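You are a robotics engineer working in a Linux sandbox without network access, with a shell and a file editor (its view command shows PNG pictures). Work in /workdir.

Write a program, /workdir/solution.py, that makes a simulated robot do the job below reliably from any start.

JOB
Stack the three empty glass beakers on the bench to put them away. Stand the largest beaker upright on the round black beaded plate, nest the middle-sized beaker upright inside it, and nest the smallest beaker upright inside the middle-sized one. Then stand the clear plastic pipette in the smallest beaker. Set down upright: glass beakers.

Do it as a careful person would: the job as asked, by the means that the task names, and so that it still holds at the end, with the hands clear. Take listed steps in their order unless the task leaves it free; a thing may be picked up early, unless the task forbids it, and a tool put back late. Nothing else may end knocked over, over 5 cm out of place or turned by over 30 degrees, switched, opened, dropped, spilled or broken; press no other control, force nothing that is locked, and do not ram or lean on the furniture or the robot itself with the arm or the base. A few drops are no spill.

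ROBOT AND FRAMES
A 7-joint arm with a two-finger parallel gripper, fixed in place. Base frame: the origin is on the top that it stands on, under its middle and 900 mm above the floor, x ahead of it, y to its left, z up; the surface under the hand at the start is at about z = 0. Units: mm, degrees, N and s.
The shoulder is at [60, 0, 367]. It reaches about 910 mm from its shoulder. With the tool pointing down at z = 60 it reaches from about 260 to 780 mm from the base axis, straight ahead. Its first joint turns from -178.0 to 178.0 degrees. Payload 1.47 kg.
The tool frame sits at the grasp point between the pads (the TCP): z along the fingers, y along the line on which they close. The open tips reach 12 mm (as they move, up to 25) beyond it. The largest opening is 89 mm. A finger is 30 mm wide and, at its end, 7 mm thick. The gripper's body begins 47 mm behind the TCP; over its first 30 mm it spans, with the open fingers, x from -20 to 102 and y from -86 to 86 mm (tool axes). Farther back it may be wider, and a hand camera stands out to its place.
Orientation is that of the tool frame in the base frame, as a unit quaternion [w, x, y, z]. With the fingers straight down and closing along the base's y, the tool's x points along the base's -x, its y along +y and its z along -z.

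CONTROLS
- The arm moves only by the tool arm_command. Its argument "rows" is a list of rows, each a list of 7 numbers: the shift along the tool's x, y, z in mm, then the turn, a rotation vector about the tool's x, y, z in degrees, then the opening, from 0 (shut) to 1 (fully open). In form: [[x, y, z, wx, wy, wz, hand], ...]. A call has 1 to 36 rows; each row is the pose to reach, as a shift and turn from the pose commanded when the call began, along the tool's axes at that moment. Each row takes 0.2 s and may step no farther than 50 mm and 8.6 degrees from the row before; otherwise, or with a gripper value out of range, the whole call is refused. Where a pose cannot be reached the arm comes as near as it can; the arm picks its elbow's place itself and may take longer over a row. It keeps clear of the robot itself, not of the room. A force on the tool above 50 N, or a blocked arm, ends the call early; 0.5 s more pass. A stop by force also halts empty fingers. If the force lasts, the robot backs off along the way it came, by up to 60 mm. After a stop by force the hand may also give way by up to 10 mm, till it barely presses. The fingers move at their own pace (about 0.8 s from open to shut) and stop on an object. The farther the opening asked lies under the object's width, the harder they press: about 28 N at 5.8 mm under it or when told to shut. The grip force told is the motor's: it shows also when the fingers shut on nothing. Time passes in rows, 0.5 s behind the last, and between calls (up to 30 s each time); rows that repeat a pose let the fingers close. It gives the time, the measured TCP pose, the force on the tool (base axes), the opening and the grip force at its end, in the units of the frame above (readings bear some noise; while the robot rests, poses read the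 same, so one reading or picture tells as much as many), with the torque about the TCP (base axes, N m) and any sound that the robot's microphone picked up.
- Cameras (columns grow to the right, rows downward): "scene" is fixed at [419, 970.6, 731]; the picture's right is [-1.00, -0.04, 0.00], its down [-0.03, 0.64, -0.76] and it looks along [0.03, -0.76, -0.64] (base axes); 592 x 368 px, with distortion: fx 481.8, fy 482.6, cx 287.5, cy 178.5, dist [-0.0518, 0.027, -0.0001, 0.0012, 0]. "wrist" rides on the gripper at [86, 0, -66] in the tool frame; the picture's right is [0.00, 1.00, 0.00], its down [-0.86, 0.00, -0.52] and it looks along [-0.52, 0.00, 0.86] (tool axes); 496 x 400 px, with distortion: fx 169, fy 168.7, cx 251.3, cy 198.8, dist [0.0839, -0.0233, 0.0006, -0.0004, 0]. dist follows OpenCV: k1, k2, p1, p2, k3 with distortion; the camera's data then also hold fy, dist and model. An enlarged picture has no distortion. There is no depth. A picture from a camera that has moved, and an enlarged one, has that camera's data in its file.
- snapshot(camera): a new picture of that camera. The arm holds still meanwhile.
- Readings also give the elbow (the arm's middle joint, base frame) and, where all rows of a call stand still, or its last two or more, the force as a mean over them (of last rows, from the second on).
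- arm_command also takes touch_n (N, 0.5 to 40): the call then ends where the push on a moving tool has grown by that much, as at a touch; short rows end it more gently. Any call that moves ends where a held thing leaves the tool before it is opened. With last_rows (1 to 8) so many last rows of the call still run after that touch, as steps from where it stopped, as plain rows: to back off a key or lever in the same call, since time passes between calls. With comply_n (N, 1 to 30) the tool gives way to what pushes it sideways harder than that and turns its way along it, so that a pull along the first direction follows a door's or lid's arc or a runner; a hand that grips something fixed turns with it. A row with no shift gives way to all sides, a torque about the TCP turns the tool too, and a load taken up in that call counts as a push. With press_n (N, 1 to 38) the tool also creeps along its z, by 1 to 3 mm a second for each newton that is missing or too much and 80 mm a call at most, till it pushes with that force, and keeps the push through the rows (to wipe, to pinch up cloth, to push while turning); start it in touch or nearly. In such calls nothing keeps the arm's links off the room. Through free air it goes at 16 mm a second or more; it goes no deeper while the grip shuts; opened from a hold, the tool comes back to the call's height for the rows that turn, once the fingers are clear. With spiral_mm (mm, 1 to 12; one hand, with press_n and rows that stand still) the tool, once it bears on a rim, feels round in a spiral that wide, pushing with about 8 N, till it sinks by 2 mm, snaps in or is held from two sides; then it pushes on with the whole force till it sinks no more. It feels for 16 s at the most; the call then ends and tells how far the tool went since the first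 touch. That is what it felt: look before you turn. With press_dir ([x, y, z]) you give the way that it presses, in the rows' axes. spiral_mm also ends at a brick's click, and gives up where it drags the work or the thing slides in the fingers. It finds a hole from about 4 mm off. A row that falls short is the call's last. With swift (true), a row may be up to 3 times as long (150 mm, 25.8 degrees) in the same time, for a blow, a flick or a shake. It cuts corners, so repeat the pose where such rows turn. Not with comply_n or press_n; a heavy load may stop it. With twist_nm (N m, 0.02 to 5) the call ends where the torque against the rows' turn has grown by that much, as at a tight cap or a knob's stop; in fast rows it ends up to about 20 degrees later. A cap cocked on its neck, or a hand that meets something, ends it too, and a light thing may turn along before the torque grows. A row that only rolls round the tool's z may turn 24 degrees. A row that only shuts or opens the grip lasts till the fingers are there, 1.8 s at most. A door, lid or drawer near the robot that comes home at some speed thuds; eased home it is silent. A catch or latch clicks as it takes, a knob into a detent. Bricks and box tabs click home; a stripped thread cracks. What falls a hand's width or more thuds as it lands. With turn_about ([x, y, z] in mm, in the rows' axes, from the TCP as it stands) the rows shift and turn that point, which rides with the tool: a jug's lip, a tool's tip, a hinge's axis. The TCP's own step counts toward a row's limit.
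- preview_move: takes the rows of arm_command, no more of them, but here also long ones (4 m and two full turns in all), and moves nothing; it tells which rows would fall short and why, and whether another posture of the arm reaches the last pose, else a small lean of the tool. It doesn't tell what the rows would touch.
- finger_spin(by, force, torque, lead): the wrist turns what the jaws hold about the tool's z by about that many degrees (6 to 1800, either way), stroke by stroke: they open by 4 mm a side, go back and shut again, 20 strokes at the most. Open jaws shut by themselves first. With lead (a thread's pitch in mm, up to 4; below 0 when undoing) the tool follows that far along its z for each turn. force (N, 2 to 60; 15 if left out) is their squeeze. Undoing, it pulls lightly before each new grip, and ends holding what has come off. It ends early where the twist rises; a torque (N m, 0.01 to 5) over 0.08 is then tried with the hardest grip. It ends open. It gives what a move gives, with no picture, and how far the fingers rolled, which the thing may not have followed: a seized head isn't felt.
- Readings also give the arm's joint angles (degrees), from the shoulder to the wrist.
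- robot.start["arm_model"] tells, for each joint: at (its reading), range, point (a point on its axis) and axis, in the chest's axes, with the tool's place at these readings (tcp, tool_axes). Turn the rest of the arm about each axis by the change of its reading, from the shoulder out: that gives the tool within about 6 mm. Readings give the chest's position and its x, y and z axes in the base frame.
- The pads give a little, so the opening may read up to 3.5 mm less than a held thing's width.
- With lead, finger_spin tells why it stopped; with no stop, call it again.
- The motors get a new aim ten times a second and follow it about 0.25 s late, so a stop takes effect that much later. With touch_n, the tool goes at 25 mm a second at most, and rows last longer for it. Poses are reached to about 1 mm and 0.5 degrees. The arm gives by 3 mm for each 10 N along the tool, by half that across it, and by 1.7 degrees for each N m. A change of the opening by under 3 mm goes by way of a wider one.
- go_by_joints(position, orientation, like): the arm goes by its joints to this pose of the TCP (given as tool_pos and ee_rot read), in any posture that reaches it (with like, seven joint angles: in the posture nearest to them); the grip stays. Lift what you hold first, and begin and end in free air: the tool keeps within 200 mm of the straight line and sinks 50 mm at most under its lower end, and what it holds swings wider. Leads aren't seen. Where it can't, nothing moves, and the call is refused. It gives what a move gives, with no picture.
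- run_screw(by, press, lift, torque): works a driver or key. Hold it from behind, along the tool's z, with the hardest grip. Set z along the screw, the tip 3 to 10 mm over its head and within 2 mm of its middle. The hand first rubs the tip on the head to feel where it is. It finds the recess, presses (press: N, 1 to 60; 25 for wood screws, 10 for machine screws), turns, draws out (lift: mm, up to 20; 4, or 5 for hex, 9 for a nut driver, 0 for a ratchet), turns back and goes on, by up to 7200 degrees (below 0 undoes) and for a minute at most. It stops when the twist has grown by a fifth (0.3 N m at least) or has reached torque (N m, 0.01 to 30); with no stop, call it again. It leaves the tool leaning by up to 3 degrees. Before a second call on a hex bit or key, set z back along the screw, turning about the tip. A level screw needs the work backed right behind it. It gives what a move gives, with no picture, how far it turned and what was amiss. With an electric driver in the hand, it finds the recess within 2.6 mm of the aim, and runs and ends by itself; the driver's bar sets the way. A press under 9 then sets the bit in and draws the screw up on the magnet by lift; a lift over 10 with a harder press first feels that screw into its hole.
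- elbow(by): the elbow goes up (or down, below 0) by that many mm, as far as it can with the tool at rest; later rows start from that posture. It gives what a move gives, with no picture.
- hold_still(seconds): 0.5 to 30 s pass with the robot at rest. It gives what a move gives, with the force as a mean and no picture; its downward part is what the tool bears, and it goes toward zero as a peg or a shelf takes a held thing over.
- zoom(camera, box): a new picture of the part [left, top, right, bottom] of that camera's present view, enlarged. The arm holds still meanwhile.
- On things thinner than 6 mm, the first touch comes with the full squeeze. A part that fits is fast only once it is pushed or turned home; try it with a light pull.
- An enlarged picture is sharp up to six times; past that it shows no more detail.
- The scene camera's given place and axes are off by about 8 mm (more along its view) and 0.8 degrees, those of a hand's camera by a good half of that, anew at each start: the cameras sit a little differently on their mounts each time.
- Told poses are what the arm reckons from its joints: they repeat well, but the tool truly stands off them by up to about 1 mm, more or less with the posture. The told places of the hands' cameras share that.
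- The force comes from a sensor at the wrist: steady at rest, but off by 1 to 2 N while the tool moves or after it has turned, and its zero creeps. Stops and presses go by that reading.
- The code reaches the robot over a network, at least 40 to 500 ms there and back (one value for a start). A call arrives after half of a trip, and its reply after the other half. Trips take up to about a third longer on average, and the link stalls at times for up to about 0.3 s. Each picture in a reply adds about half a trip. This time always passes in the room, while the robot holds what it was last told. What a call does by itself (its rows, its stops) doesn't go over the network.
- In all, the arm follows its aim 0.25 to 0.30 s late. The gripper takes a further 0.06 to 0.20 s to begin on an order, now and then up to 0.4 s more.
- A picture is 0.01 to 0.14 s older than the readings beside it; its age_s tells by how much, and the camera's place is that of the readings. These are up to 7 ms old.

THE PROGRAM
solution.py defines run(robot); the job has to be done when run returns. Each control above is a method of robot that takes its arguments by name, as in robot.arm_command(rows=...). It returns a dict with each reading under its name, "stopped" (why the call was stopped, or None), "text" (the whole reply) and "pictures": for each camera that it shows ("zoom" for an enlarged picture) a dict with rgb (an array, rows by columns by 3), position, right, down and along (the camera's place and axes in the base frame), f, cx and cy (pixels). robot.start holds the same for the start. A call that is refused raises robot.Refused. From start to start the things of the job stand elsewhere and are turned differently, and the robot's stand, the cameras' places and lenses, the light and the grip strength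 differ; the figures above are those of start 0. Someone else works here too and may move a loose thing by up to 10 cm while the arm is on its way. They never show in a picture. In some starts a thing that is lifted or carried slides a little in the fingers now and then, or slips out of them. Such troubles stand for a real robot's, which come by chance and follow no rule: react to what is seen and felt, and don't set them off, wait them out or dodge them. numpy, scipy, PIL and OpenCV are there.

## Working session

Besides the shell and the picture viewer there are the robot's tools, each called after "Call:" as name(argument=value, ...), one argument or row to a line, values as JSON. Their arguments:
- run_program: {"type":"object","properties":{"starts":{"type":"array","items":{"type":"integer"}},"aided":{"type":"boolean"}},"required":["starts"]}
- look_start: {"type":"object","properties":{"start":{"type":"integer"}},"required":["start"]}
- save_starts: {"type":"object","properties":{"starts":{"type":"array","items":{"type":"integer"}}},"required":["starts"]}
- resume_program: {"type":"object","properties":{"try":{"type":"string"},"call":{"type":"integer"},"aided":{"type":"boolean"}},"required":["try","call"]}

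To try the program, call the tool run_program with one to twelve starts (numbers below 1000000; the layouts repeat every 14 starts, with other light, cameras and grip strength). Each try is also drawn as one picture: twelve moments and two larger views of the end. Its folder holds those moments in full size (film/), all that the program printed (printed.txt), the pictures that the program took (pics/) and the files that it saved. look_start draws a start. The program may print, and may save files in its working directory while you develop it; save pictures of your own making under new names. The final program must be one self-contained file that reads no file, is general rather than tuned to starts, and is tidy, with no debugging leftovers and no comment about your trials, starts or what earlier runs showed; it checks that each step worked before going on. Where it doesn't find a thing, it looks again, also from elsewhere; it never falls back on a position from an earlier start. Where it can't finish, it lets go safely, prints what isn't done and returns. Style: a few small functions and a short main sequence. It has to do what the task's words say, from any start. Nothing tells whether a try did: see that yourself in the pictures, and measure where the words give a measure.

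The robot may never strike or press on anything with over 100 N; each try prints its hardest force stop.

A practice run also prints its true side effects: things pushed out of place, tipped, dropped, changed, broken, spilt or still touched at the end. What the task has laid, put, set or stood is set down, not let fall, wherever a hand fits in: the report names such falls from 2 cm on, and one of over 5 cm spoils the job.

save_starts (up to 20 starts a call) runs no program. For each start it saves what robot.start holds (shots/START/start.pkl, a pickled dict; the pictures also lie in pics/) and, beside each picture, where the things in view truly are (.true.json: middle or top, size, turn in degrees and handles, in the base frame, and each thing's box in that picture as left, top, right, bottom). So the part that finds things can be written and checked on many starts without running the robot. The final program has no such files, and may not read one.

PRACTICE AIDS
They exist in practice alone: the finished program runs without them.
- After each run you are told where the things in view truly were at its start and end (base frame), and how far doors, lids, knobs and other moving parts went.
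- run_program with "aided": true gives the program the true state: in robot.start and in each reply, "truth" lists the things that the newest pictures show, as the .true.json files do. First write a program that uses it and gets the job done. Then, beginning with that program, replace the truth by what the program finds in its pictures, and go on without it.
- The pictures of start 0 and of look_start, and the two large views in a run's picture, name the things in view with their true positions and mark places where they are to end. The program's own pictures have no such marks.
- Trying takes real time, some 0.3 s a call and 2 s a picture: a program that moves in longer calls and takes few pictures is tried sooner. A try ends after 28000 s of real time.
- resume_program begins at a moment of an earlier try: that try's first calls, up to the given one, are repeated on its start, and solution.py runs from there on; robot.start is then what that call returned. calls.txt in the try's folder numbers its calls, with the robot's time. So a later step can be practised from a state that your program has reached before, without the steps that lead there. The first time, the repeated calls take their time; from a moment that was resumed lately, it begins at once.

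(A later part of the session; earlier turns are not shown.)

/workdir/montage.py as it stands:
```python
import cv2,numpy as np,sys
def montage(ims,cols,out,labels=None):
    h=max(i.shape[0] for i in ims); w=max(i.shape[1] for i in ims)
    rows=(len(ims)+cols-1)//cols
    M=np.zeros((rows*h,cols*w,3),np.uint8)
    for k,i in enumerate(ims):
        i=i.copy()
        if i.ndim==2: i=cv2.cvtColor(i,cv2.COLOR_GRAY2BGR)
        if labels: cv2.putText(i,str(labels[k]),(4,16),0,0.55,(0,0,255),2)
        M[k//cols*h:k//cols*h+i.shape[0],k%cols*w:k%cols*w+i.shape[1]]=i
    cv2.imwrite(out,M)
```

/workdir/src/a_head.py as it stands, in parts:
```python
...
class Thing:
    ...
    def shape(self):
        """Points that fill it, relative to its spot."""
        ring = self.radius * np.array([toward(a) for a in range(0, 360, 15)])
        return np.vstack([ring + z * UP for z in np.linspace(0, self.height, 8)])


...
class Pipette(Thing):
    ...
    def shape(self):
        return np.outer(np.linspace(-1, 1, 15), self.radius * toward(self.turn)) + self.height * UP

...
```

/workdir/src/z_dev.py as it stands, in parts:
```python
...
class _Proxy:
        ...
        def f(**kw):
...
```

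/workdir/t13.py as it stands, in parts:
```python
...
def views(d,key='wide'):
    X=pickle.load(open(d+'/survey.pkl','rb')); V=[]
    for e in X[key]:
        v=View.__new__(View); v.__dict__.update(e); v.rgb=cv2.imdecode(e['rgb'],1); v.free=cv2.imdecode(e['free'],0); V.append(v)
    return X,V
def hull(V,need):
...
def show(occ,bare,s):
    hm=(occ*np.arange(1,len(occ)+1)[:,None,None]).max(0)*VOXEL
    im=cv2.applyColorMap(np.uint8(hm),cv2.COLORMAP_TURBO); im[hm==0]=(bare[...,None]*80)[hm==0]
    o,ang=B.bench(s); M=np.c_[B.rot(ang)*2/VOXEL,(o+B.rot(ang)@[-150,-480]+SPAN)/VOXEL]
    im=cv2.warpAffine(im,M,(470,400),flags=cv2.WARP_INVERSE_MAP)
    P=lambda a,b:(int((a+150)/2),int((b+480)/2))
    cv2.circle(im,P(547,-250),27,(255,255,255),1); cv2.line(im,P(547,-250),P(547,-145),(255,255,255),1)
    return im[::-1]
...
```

Call:
run_program(
  starts=[0,9,10,11],
  aided=true,
)

```text
start 0: the program ran to its end; ended at 387 s after 271 calls; force stops 0; side effects: none; picture: runs/011_start0/film.png
truly, at the start (base frame, mm): large glass beaker middle [646.0, 519.0, 48.0], turned -124.0 degrees; beaded black coaster middle [321.0, 300.0, 11.0], turned -152.0 degrees; glass beaker middle [664.0, 330.0, 37.0], turned 116.0 degrees; small glass beaker middle [407.0, 405.0, 30.0], turned 113.0 degrees; short plastic pipette middle [278.0, 52.0, 5.0], turned 132.0 degrees; magnetic stir bar middle [417.0, 147.0, 4.0], turned -25.0 degrees; scale tare button middle [558.0, 128.0, 19.0], slid to -0.0 (shut 0.0, open 2.0); stirrer speed dial middle [365.0, -23.0, 57.0], turned to 0.0 degrees (shut 0.0, open 270.0); magnetic stirrer middle [438.0, -42.0, 25.0], turned -135.0 degrees
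truly, at the end (base frame, mm): large glass beaker middle [321.0, 300.0, 55.0], turned -75.0 degrees; beaded black coaster middle [321.0, 300.0, 11.0], turned -152.0 degrees; glass beaker middle [320.0, 299.0, 48.0], turned 158.0 degrees; small glass beaker middle [407.0, 405.0, 30.0], turned 113.0 degrees; short plastic pipette middle [278.0, 52.0, 5.0], turned 132.0 degrees; magnetic stir bar middle [417.0, 147.0, 4.0], turned -25.0 degrees; stirring rod middle [682.0, 449.0, 3.0], turned 45.0 degrees; scale tare button middle [558.0, 128.0, 19.0], slid to -0.0 (shut 0.0, open 2.0); alcohol pump middle [826.0, 277.0, 199.0], slid to -0.0 (shut 0.0, open 13.0)
truly, parts that move: scale tare button slides from 0 (shut) to 2 (open) mm: -0 at the start, -0 to -0 on the way, -0 at the end; stirrer speed dial turns from 0 (shut) to 270 (open) degrees: 0 at the start, 0 to 0 on the way, 0 at the end; alcohol pump slides from 0 (shut) to 13 (open) mm: -0 at the start, -0 to -0 on the way, -0 at the end

start 9: the program ran to its end; ended at 552 s after 338 calls; force stops 0; side effects: none; picture: runs/011_start9/film.png
truly, at the start (base frame, mm): large glass beaker middle [513.0, -631.0, 48.0], turned 178.0 degrees; beaded black coaster middle [231.0, -242.0, 11.0], turned -96.0 degrees; glass beaker middle [156.0, -728.0, 37.0], turned -153.0 degrees; small glass beaker middle [298.0, -504.0, 30.0], turned 179.0 degrees; magnetic stir bar middle [112.0, -381.0, 4.0], turned -115.0 degrees
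truly, at the end (base frame, mm): large glass beaker middle [232.0, -242.0, 55.0], turned 136.0 degrees; beaded black coaster middle [231.0, -243.0, 11.0], turned -96.0 degrees; glass beaker middle [231.0, -243.0, 48.0], turned -123.0 degrees; small glass beaker middle [231.0, -243.0, 45.0], turned -123.0 degrees; short plastic pipette middle [17.0, -242.0, 5.0], turned 42.0 degrees; magnetic stir bar middle [112.0, -381.0, 4.0], turned -115.0 degrees; stirrer speed dial middle [-58.0, -330.0, 57.0], turned to 0.0 degrees (shut 0.0, open 270.0); scale tare button middle [93.0, -523.0, 19.0], slid to -0.0 (shut 0.0, open 2.0); magnetic stirrer middle [-78.0, -403.0, 25.0], turned 135.0 degrees
truly, parts that move: alcohol pump slides from 0 (shut) to 13 (open) mm: -0 at the start, -0 to -0 on the way, -0 at the end; scale tare button slides from 0 (shut) to 2 (open) mm: -0 at the start, -0 to -0 on the way, -0 at the end; stirrer speed dial turns from 0 (shut) to 270 (open) degrees: 0 at the start, 0 to 0 on the way, 0 at the end

start 10: the program ran to its end; ended at 528 s after 311 calls; force stops 0; side effects: none; picture: runs/011_start10/film.png
truly, at the start (base frame, mm): large glass beaker middle [798.0, -263.0, 48.0], turned 16.0 degrees; beaded black coaster middle [357.0, 50.0, 11.0], turned 177.0 degrees; glass beaker middle [504.0, -213.0, 37.0], turned 173.0 degrees; small glass beaker middle [499.0, 92.0, 30.0], turned 88.0 degrees; short plastic pipette middle [183.0, -160.0, 5.0], turned 87.0 degrees; stirrer speed dial middle [192.0, -274.0, 57.0], turned to 0.0 degrees (shut 0.0, open 270.0); magnetic stirrer middle [230.0, -340.0, 25.0], turned 180.0 degrees; dropper cap middle [60.0, -420.0, 85.0], turned 180.0 degrees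; scale tare button middle [435.0, -304.0, 19.0], slid to -0.0 (shut 0.0, open 2.0); magnetic stirrer plug middle [350.0, -638.0, 110.0], turned 180.0 degrees; magnetic stir bar middle [348.0, -191.0, 4.0], turned -70.0 degrees; scale middle [490.0, -390.0, 9.0], turned 180.0 degrees; magnetic stirrer cord middle [313.0, -547.0, 15.0]; dropper bottle middle [60.0, -420.0, 64.0], turned 180.0 degrees; dropper cap middle [-25.0, -420.0, 85.0], turned -173.0 degrees; unlabelled perfume bottle middle [50.0, -310.0, 36.0], turned 175.0 degrees
truly, at the end (base frame, mm): large glass beaker middle [357.0, 48.0, 55.0], turned 114.0 degrees; beaded black coaster middle [357.0, 50.0, 11.0], turned 177.0 degrees; glass beaker middle [358.0, 46.0, 48.0], turned -157.0 degrees; small glass beaker middle [499.0, 92.0, 30.0], turned 88.0 degrees; short plastic pipette middle [183.0, -160.0, 5.0], turned 87.0 degrees; magnetic stir bar middle [348.0, -191.0, 4.0], turned -70.0 degrees; stirrer speed dial middle [192.0, -274.0, 57.0], turned to 0.0 degrees (shut 0.0, open 270.0)
truly, parts that move: stirrer speed dial turns from 0 (shut) to 270 (open) degrees: 0 at the start, 0 to 0 on the way, 0 at the end; scale tare button slides from 0 (shut) to 2 (open) mm: -0 at the start, -0 to -0 on the way, -0 at the end; alcohol pump slides from 0 (shut) to 13 (open) mm: -0 at the start, -0 to -0 on the way, -0 at the end

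start 11: the program ran to its end; ended at 1039 s after 572 calls; force stops 0; side effects: none; picture: runs/011_start11/film.png
truly, at the start (base frame, mm): large glass beaker middle [773.0, -14.0, 48.0], turned 160.0 degrees; beaded black coaster middle [432.0, -75.0, 11.0], turned 83.0 degrees; glass beaker middle [818.0, -273.0, 37.0], turned -43.0 degrees; small glass beaker middle [574.0, 60.0, 30.0], turned -16.0 degrees; short plastic pipette middle [183.0, -160.0, 5.0], turned 87.0 degrees; stirrer speed dial middle [192.0, -274.0, 57.0], turned to 0.0 degrees (shut 0.0, open 270.0); scale tare button middle [435.0, -304.0, 19.0], slid to -0.0 (shut 0.0, open 2.0); magnetic stirrer middle [230.0, -340.0, 25.0], turned 180.0 degrees; magnetic stir bar middle [348.0, -191.0, 4.0], turned -70.0 degrees; dropper cap middle [60.0, -420.0, 85.0], turned 180.0 degrees; scale middle [490.0, -390.0, 9.0], turned 180.0 degrees; magnetic stirrer plug middle [350.0, -638.0, 110.0], turned 180.0 degrees; alcohol pump middle [730.0, -388.0, 199.0], slid to -0.0 (shut 0.0, open 13.0)
truly, at the end (base frame, mm): large glass beaker middle [433.0, -74.0, 55.0], turned 179.0 degrees; beaded black coaster middle [432.0, -75.0, 11.0], turned 83.0 degrees; glass beaker middle [432.0, -73.0, 48.0], turned -143.0 degrees; small glass beaker middle [432.0, -73.0, 47.0], turned -127.0 degrees; short plastic pipette middle [580.0, -1.0, 5.0], turned 174.0 degrees; stirring rod middle [750.0, -165.0, 3.0], turned 0.0 degrees
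truly, parts that move: stirrer speed dial turns from 0 (shut) to 270 (open) degrees: 0 at the start, 0 to 0 on the way, 0 at the end; scale tare button slides from 0 (shut) to 2 (open) mm: -0 at the start, -0 to -0 on the way, -0 at the end; alcohol pump slides from 0 (shut) to 13 (open) mm: -0 at the start, -0 to -0 on the way, -0 at the end; atomiser button slides from 0 (shut) to 5 (open) mm: -0 at the start, -0 to -0 on the way, -0 at the end
```

```bash
cd /workdir
cat > lg.sh <<'E'
#!/bin/bash
# lg.sh run-prefix : brief logs
for d in runs/$1*; do echo "== $d"; grep -E "Setback|plan|is_|tilted|in_hand|END|Not done|nested on|Error|Traceback|REFUSED|thud|sound" $d/log.txt | cut -c1-${W:-150} | head -${N:-30}; done
E
chmod +x lg.sh; N=24 ./lg.sh 011; python3 - <<'E'
import sys; sys.argv=['x']
exec(open('/workdir/t13.py').read().split("if __name__")[0])
ims=[]
for s in (0,9,10,11):
    X,V=views(f'runs/011_start{s}'); n=len(V); 
    for sel in (V,V[:n//2]):
        occ,bare=hull(sel,2); ims.append(show(occ&(X['top']>0),bare,s))
montage([cv2.resize(i,None,fx=.85,fy=.85,interpolation=0) for i in ims[::2]+ims[1::2]],4,'v/a.png')
E
```

```text
== runs/011_start0
[90 c69 p37] plan yaw 0 lean 15 room 30 r 783 off [0, 0, 77] 1s
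[103 c77 p39] Setback: the large beaker has been moved.
[116 c88 p42] plan yaw 0 lean 35 room 30 r 831 off [0, 0, 77] 1s
[143 c104 p45] plan yaw 45 lean 35 room 19 r 397 off [0, 0, 77] 0s
[171 c124 p49] is_nested True 6s
[175 c127 p50] plan yaw 25 lean -0 room 30 r 688 off [0, 0, 75] 0s
[200 c143 p53] plan yaw 45 lean -0 room 3 r 398 off [0, 0, 75] 0s
[232 c163 p57] is_nested True 7s
[236 c166 p58] plan yaw 75 lean -0 room 29 r 533 off [0, 0, 62] 0s
[253 c177 p61] Setback: the small beaker has been moved.
[262 c184 p62] plan yaw 75 lean -0 room 29 r 533 off [0, 0, 62] 0s
[278 c195 p65] Setback: the small beaker has been moved.
[288 c202 p66] plan yaw 75 lean -0 room 29 r 533 off [0, 0, 62] 0s
[304 c213 p69] Setback: the small beaker has been moved.
[313 c220 p70] plan yaw 75 lean -0 room 29 r 533 off [0, 0, 62] 0s
[330 c231 p73] Setback: the small beaker has been moved.
[339 c238 p74] plan yaw 75 lean -0 room 29 r 533 off [0, 0, 62] 0s
[355 c249 p77] Setback: the small beaker has been moved.
[365 c256 p78] plan yaw 75 lean -0 room 29 r 533 off [0, 0, 62] 0s
[381 c267 p81] Setback: the small beaker has been moved.
[381 c267 p81] Not done: the small beaker, the pipette
[387 c271 p81] END real 367
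== runs/011_start10
[111 c69 p37] plan yaw -45 lean 55 room 30 r 783 off [0, 0, 77] 1s
[145 c85 p40] plan yaw 70 lean 55 room 12 r 302 off [-1, 0, 78] 0s
[170 c102 p46] Setback: the plate is not where it was.
[172 c103 p46] plan yaw -45 lean 55 room 30 r 520 off [1, 1, 78] 0s
[197 c115 p47] plan yaw 0 lean -0 room 30 r 521 off [0, 0, 77] 1s
[228 c131 p50] plan yaw 70 lean -0 room 5 r 302 off [0, 0, 76] 0s
[256 c151 p54] is_nested True 5s
[262 c154 p55] plan yaw 75 lean -0 room 21 r 493 off [0, 0, 75] 0s
[291 c170 p58] plan yaw 70 lean -0 room 3 r 302 off [0, 0, 75] 0s
[326 c190 p62] is_nested False 7s
[341 c202 p67] plan yaw 0 lean -0 room 2 r 302 off [0, 0, 75] 0s
[341 c202 p67] plan yaw 0 lean -0 room 1 r 302 off [0, 0, 55] 1s
[361 c211 p69] Setback: the hand met something on its way to the middle-sized beaker.
[376 c222 p72] plan yaw -25 lean -0 room 3 r 304 off [0, 0, 75] 0s
[376 c222 p72] plan yaw 0 lean -0 room 1 r 304 off [0, 0, 55] 1s
[395 c231 p74] Setback: the hand met something on its way to the middle-sized beaker.
[417 c247 p79] plan yaw 0 lean -0 room 1 r 301 off [0, 0, 75] 0s
[417 c247 p79] plan yaw 0 lean -0 room 1 r 301 off [0, 0, 55] 1s
[438 c258 p82] Setback: the middle-sized beaker has been moved.
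[456 c269 p85] plan yaw 0 lean -0 room 3 r 304 off [0, 0, 75] 0s
[456 c269 p85] plan yaw 0 lean -0 room 2 r 304 off [0, 0, 55] 1s
[477 c280 p88] Setback: the middle-sized beaker has been moved.
[499 c296 p93] plan yaw -75 lean -0 room 4 r 302 off [0, 0, 75] 0s
[499 c296 p93] plan yaw 0 lean -0 room 1 r 302 off [0, 0, 55] 1s
== runs/011_start11
[126 c79 p43] plan yaw 15 lean 15 room 30 r 714 off [0, 0, 77] 1s
[161 c95 p46] plan yaw 45 lean 15 room 22 r 380 off [0, 0, 77] 0s
[190 c115 p50] is_nested True 5s
[196 c118 p51] plan None 0s
[196 c118 p51] plan yaw -30 lean 45 room 30 r 806 off [0, 0, 55] 1s
[230 c134 p54] plan yaw -95 lean 45 room 30 r 520 off [0, 0, 56] 0s
[253 c146 p55] plan yaw 0 lean -0 room 30 r 520 off [0, 0, 75] 0s
[283 c162 p58] plan yaw -45 lean 0 room 1 r 381 off [-1, 1, 75] 0s
[320 c182 p62] is_nested True 9s
[327 c185 p63] plan yaw 0 lean -0 room 30 r 518 off [0, 0, 62] 0s
[354 c201 p66] plan yaw -45 lean -0 room 2 r 381 off [0, 1, 62] 0s
[403 c234 p75] Setback: the middle-sized beaker is not where it was.
[406 c235 p75] plan yaw -45 lean -0 room 30 r 520 off [0, 1, 62] 0s
[429 c247 p76] plan yaw 0 lean -0 room 30 r 520 off [0, 0, 62] 0s
[457 c263 p79] plan yaw -45 lean -0 room 2 r 381 off [0, 0, 61] 0s
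[493 c283 p83] is_nested True 7s
[493 c284 p83] REFUSED go_by_joints it found no way there; nothing moved
[498 c287 p84] plan yaw -130 lean 30 room 15 r 203 off [59, -2, 27] 0s
[534 c303 p87] plan yaw -95 lean -33 room 30 r 382 off [10, 34, 135] 0s
[542 c308 p88] sight_tilted (0.35, [430, -104, 197], [67, -63, 6], 'truth [427, -102, 196] tilt 25 yaw 143.0') 8s
[542 c308 p88] pipette_in_hand ([108, 1, 90], [0.86, 0.05, 0.5]) 8s
[565 c322 p93] Setback: the small beaker is not where it was.
[568 c323 p93] plan yaw -95 lean 30 room 30 r 520 off [5, 58, 29] 0s
[592 c335 p94] plan yaw -95 lean 30 room 30 r 520 off [5, 59, 27] 0s
== runs/011_start9
[112 c79 p43] plan yaw 0 lean 45 room 30 r 777 off [0, 0, 77] 1s
[145 c96 p46] Setback: the large beaker is not in the hand.
[158 c107 p49] plan yaw -15 lean 15 room 30 r 743 off [0, 0, 77] 1s
[189 c123 p52] plan yaw -45 lean 15 room 10 r 297 off [0, 0, 76] 0s
[218 c143 p56] is_nested True 6s
[225 c146 p57] plan None 1s
[225 c146 p57] plan yaw 0 lean 15 room 1 r 735 off [0, 0, 55] 1s
[255 c162 p60] plan yaw -45 lean 15 room 30 r 480 off [0, 0, 56] 0s
[278 c174 p61] plan yaw 0 lean -0 room 30 r 481 off [0, 0, 75] 0s
[305 c190 p64] plan yaw 45 lean -0 room 1 r 297 off [0, -1, 75] 0s
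[338 c210 p68] is_nested True 7s
[344 c213 p69] plan yaw 0 lean -0 room 30 r 558 off [0, 0, 62] 0s
[370 c229 p72] plan yaw 45 lean 0 room 1 r 296 off [1, 0, 62] 0s
[401 c249 p76] is_nested False 7s
[405 c252 p77] plan yaw 25 lean -0 room 2 r 300 off [0, 0, 62] 0s
[405 c252 p77] plan yaw 0 lean -0 room 1 r 300 off [0, 0, 42] 1s
[424 c261 p79] Setback: the hand met something on its way to the small beaker.
[434 c268 p80] plan yaw 25 lean -0 room 2 r 300 off [0, 0, 62] 0s
[434 c268 p80] plan yaw 0 lean -0 room 1 r 300 off [0, 0, 42] 1s
[452 c277 p82] Setback: the hand met something on its way to the small beaker.
[472 c293 p87] plan yaw 0 lean -0 room 1 r 300 off [0, 0, 62] 0s
[472 c293 p87] plan yaw 0 lean -0 room 1 r 300 off [0, 0, 42] 1s
[490 c302 p89] Setback: the hand met something on its way to the small beaker.
[500 c309 p90] plan yaw 25 lean -0 room 1 r 300 off [0, 0, 62] 0s
```

View /workdir/v/a.png

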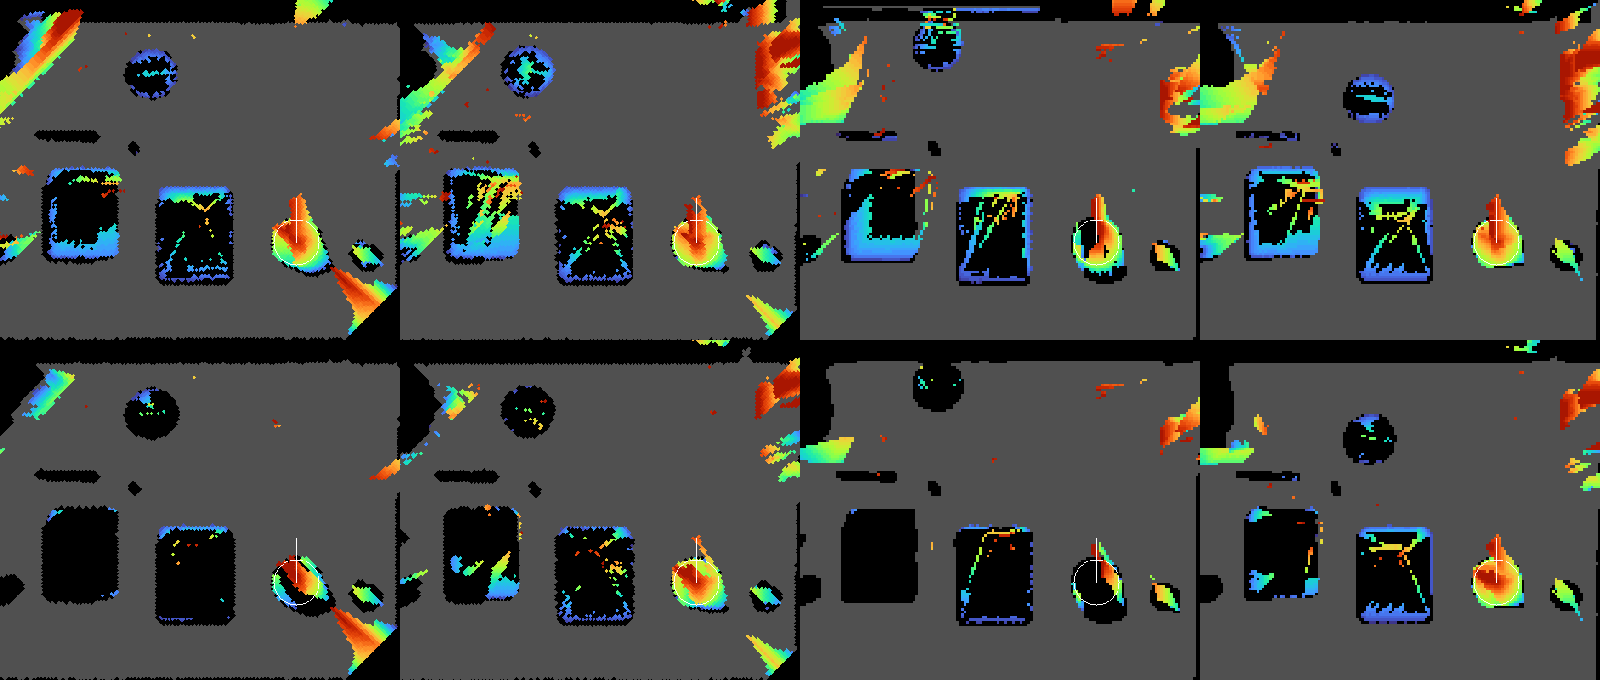

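```bash
cd /workdir; grep -A8 "c166 p58. plan" runs/011_start0/log.txt | cut -c1-150; echo; grep -B9 -A7 "not in the hand" runs/011_start9/log.txt | cut -c1-220 | head -20; grep -B3 "is_nested False" runs/011_start9/log.txt runs/011_start10/log.txt| cut -c1-170 | head -8; echo; grep -B10 "plate is not where" runs/011_start10/log.txt | cut -c1-150; echo;  grep -B9 "c234 p75. Setback" runs/011_start11/log.txt | cut -c1-150;  grep -B8 "c322 p93. Setback" runs/011_start11/log.txt | cut -c1-150
cat > pm.py <<'E'
import sys,glob,cv2
from montage import montage
ims=[];lab=[]
for k in sys.argv[1:]:
    if not k.isdigit(): f=sorted(glob.glob(f'runs/{k}/pics/*.png')); d=k; continue
    x=f[int(k)-1]; im=cv2.imread(x); s=400/max(im.shape[:2]); ims.append(cv2.resize(im,None,fx=s,fy=s,interpolation=cv2.INTER_AREA)); lab.append(d+' p'+k)
montage(ims,4,'v/a.png',lab)
E
python3 pm.py 011_start0 57 61 011_start9 75 76 011_start10 41 42 61 62 011_start11 67 68 88 89
```

```text
[236 c166 p58] plan yaw 75 lean -0 room 29 r 533 off [0, 0, 62] 0s
[242 c171 p59]     fine small 0.61 [407.4, 404.7, 59.0] 120 truth [407, 405, 30] tilt 0 yaw 113.0 cam 276
[249 c174 p60]     fine small 0.42 [407.4, 404.7, 59.0] 120 truth [407, 405, 30] tilt 0 yaw 113.0 cam 201
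[253 c177 p61]     fine small 0.27 [407.4, 404.1, 59.0] 105 truth [407, 405, 30] tilt 0 yaw 113.0 cam 155
[253 c177 p61] Setback: the small beaker has been moved.
[262 c184 p62]     fine small 0.65 [406.8, 405.0, 59.0] 120 truth [407, 405, 30] tilt 0 yaw 113.0 cam 369
[262 c184 p62] plan yaw 75 lean -0 room 29 r 533 off [0, 0, 62] 0s
[269 c189 p63]     fine small 0.61 [407.4, 405.0, 59.0] 120 truth [407, 405, 30] tilt 0 yaw 113.0 cam 276
[274 c192 p64]     fine small 0.41 [407.4, 404.7, 59.0] 120 truth [407, 405, 30] tilt 0 yaw 113.0 cam 201

[107 c76 p42]     fine plate 0.83 [232.1, -242.5, 11.0] 0 truth [231, -242, 11] tilt 0 yaw -96.0 cam 371
[112 c79 p43]     fine large 0.60 [512.6, -631.9, 94.0] -180 truth [513, -631, 48] tilt 0 yaw 178.0 cam 402
[112 c79 p43] plan yaw 0 lean 45 room 30 r 777 off [0, 0, 77] 1s
[121 c84 p44]     fine large 0.60 [512.3, -631.9, 94.0] -180 truth [513, -631, 48] tilt 0 yaw 178.0 cam 295
[127 c87 p45]     fine large 0.62 [512.6, -631.6, 94.0] -180 truth [513, -631, 48] tilt 0 yaw 178.0 cam 242
[133 c90 p46]     fine large 0.58 [512.3, -631.6, 94.0] -180 truth [513, -631, 48] tilt 0 yaw 178.0 cam 210
[139 c93 p46] take_hold ([512.1, -631.1, 77.5], 70.9, [-55, 66, 1, 79, 2, -10, -2]) 1s
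[143 c95 p46]   stop arm_command stopped in row 7: the held thing left the tool; the commanded pose is  [] [468.6, -569.1, 179.6] [-0.2, 0.3, 0.2] w 62.3
[145 c96 p46] let_go ([468.6, -568.5, 178.1], 88.7) 1s
[145 c96 p46] Setback: the large beaker is not in the hand.
[153 c103 p47]     fine large 0.07 [471.3, -582.9, 94.0] -60 truth [484, -610, 48] tilt 0 yaw 170.0 cam 402
[156 c105 p48]     coarse large 0.54 [484.4, -609.7, 94.0] -180 truth [484, -610, 48] tilt 0 yaw 170.0 cam 402
[158 c107 p49]     fine large 0.57 [484.1, -610.0, 94.0] 165 truth [484, -610, 48] tilt 0 yaw 170.0 cam 402
[158 c107 p49] plan yaw -15 lean 15 room 30 r 743 off [0, 0, 77] 1s
[166 c112 p50]     fine large 0.57 [484.1, -610.0, 94.0] 165 truth [484, -610, 48] tilt 0 yaw 170.0 cam 307
[173 c115 p51]     fine large 0.50 [484.4, -609.7, 94.0] 165 truth [484, -610, 48] tilt 0 yaw 170.0 cam 235
[178 c118 p52]     fine large 0.43 [484.1, -609.7, 94.0] 165 truth [484, -610, 48] tilt 0 yaw 170.0 cam 192
runs/011_start9/log.txt-[390 c240 p74] let_go ([231.2, -242.1, 76.5], 0.0) 1s
runs/011_start9/log.txt-[399 c247 p75]     fine middl 0.28 [231.8, -242.5, 83.0] -119 truth [231, -242, 48] tilt 0 yaw -124.0 cam 371
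runs/011_start9/log.txt-[401 c249 p76]     fine small 0.28 [234.2, -244.3, 75.0] 90 truth [231, -242, 45] tilt 0 yaw -124.0 cam 371
runs/011_start9/log.txt:[401 c249 p76] is_nested False 7s
--
runs/011_start10/log.txt-[314 c181 p60] let_go ([359.0, 47.6, 85.7], 0.0) 1s
runs/011_start10/log.txt-[323 c188 p61]     fine large 0.59 [358.1, 49.4, 101.0] 117 truth [357, 50, 55] tilt 0 yaw 115.0 cam 372
runs/011_start10/log.txt-[326 c190 p62]     fine middl 0.26 [360.8, 45.5, 83.0] -15 truth [358, 47, 48] tilt 0 yaw -157.0 cam 372

[141 c83 p40] take_hold ([797.6, -262.9, 76.9], 70.0, [-8, 73, -9, 58, -71, 37, 112]) 1s
[145 c85 p40] plan yaw 70 lean 55 room 12 r 302 off [-1, 0, 78] 0s
[156 c88 p40] carry ([357, 49, 164], [-14, 38, -23, 141, -110, -69, -2], 70.0) 9s
[158 c90 p41]     fine plate 0.46 [357.8, 48.7, 11.0] 0 truth [357, 50, 11] tilt 0 yaw 177.0 cam 281
[161 c93 p42]     fine plate 0.36 [357.8, 48.7, 11.0] 0 truth [357, 50, 11] tilt 0 yaw 177.0 cam 236
[165 c96 p43]     fine plate 0.39 [351.8, 56.7, 11.0] 0 truth [357, 50, 11] tilt 0 yaw 177.0 cam 416
[167 c98 p44]     coarse plate 0.78 [357.8, 55.3, 11.0] 0 truth [357, 50, 11] tilt 0 yaw 177.0 cam 416
[169 c100 p45]     fine plate 0.39 [351.8, 56.3, 11.0] 0 truth [357, 50, 11] tilt 0 yaw 177.0 cam 416
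[169 c100 p45]     coarse plate 0.24 [288.5, -0.8, 11.0] 0  cam 416
[170 c102 p46]     fine plate 0.15 [293.5, 3.2, 11.0] 0 truth [357, 50, 11] tilt 0 yaw 177.0 cam 416
[170 c102 p46] Setback: the plate is not where it was.

[371 c212 p69]     fine middl 0.40 [434.0, -73.2, 83.0] -141 truth [433, -74, 48] tilt 0 yaw -143.0 cam 375
[377 c215 p69] carry ([434, -72, 228], [-2, -8, -9, 144, -2, 45, 47], 10.3) 3s
[378 c217 p70]     fine middl 0.33 [434.0, -73.2, 83.0] -141 truth [433, -74, 48] tilt 0 yaw -143.0 cam 305
[382 c220 p71]     fine middl 0.27 [433.7, -72.9, 83.0] -141 truth [433, -74, 48] tilt 0 yaw -143.0 cam 260
[387 c223 p72]     fine middl 0.40 [434.3, -73.2, 83.0] -141 truth [433, -74, 48] tilt 0 yaw -143.0 cam 376
[393 c226 p72] carry ([434, -73, 229], [-2, -9, -9, 144, -2, 45, 46], 10.3) 3s
[394 c228 p73]     fine middl 0.32 [433.7, -72.9, 83.0] -141 truth [433, -74, 48] tilt 0 yaw -143.0 cam 305
[398 c231 p74]     fine middl 0.27 [434.0, -72.9, 83.0] -141 truth [433, -74, 48] tilt 0 yaw -143.0 cam 259
[403 c234 p75]     fine middl 0.40 [434.0, -73.5, 83.0] -141 truth [433, -74, 48] tilt 0 yaw -143.0 cam 376
[403 c234 p75] Setback: the middle-sized beaker is not where it was.
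[542 c308 p88] pipette_in_hand ([108, 1, 90], [0.86, 0.05, 0.5]) 8s
[552 c311 p88] carry ([449, -29, 296], [-7, -11, -14, 138, 36, 61, 65], 12.0) 7s
[554 c313 p89]     fine small 0.22 [434.3, -65.4, 75.0] -37 truth [432, -73, 47] tilt 0 yaw -127.0 cam 308
[558 c316 p90]     fine small 0.21 [434.3, -65.7, 75.0] -37 truth [432, -73, 47] tilt 0 yaw -127.0 cam 313
[560 c318 p91]     coarse small 0.27 [431.5, -48.2, 75.0] 45 truth [432, -73, 47] tilt 0 yaw -127.0 cam 313
[562 c320 p92]     fine small 0.21 [430.6, -49.1, 75.0] 165 truth [432, -73, 47] tilt 0 yaw -127.0 cam 313
[562 c320 p92]     coarse small 0.20 [453.3, -58.1, 75.0] -45  cam 313
[565 c322 p93]     fine small 0.20 [445.2, -50.6, 75.0] 120 truth [432, -73, 47] tilt 0 yaw -127.0 cam 313
[565 c322 p93] Setback: the small beaker is not where it was.
```

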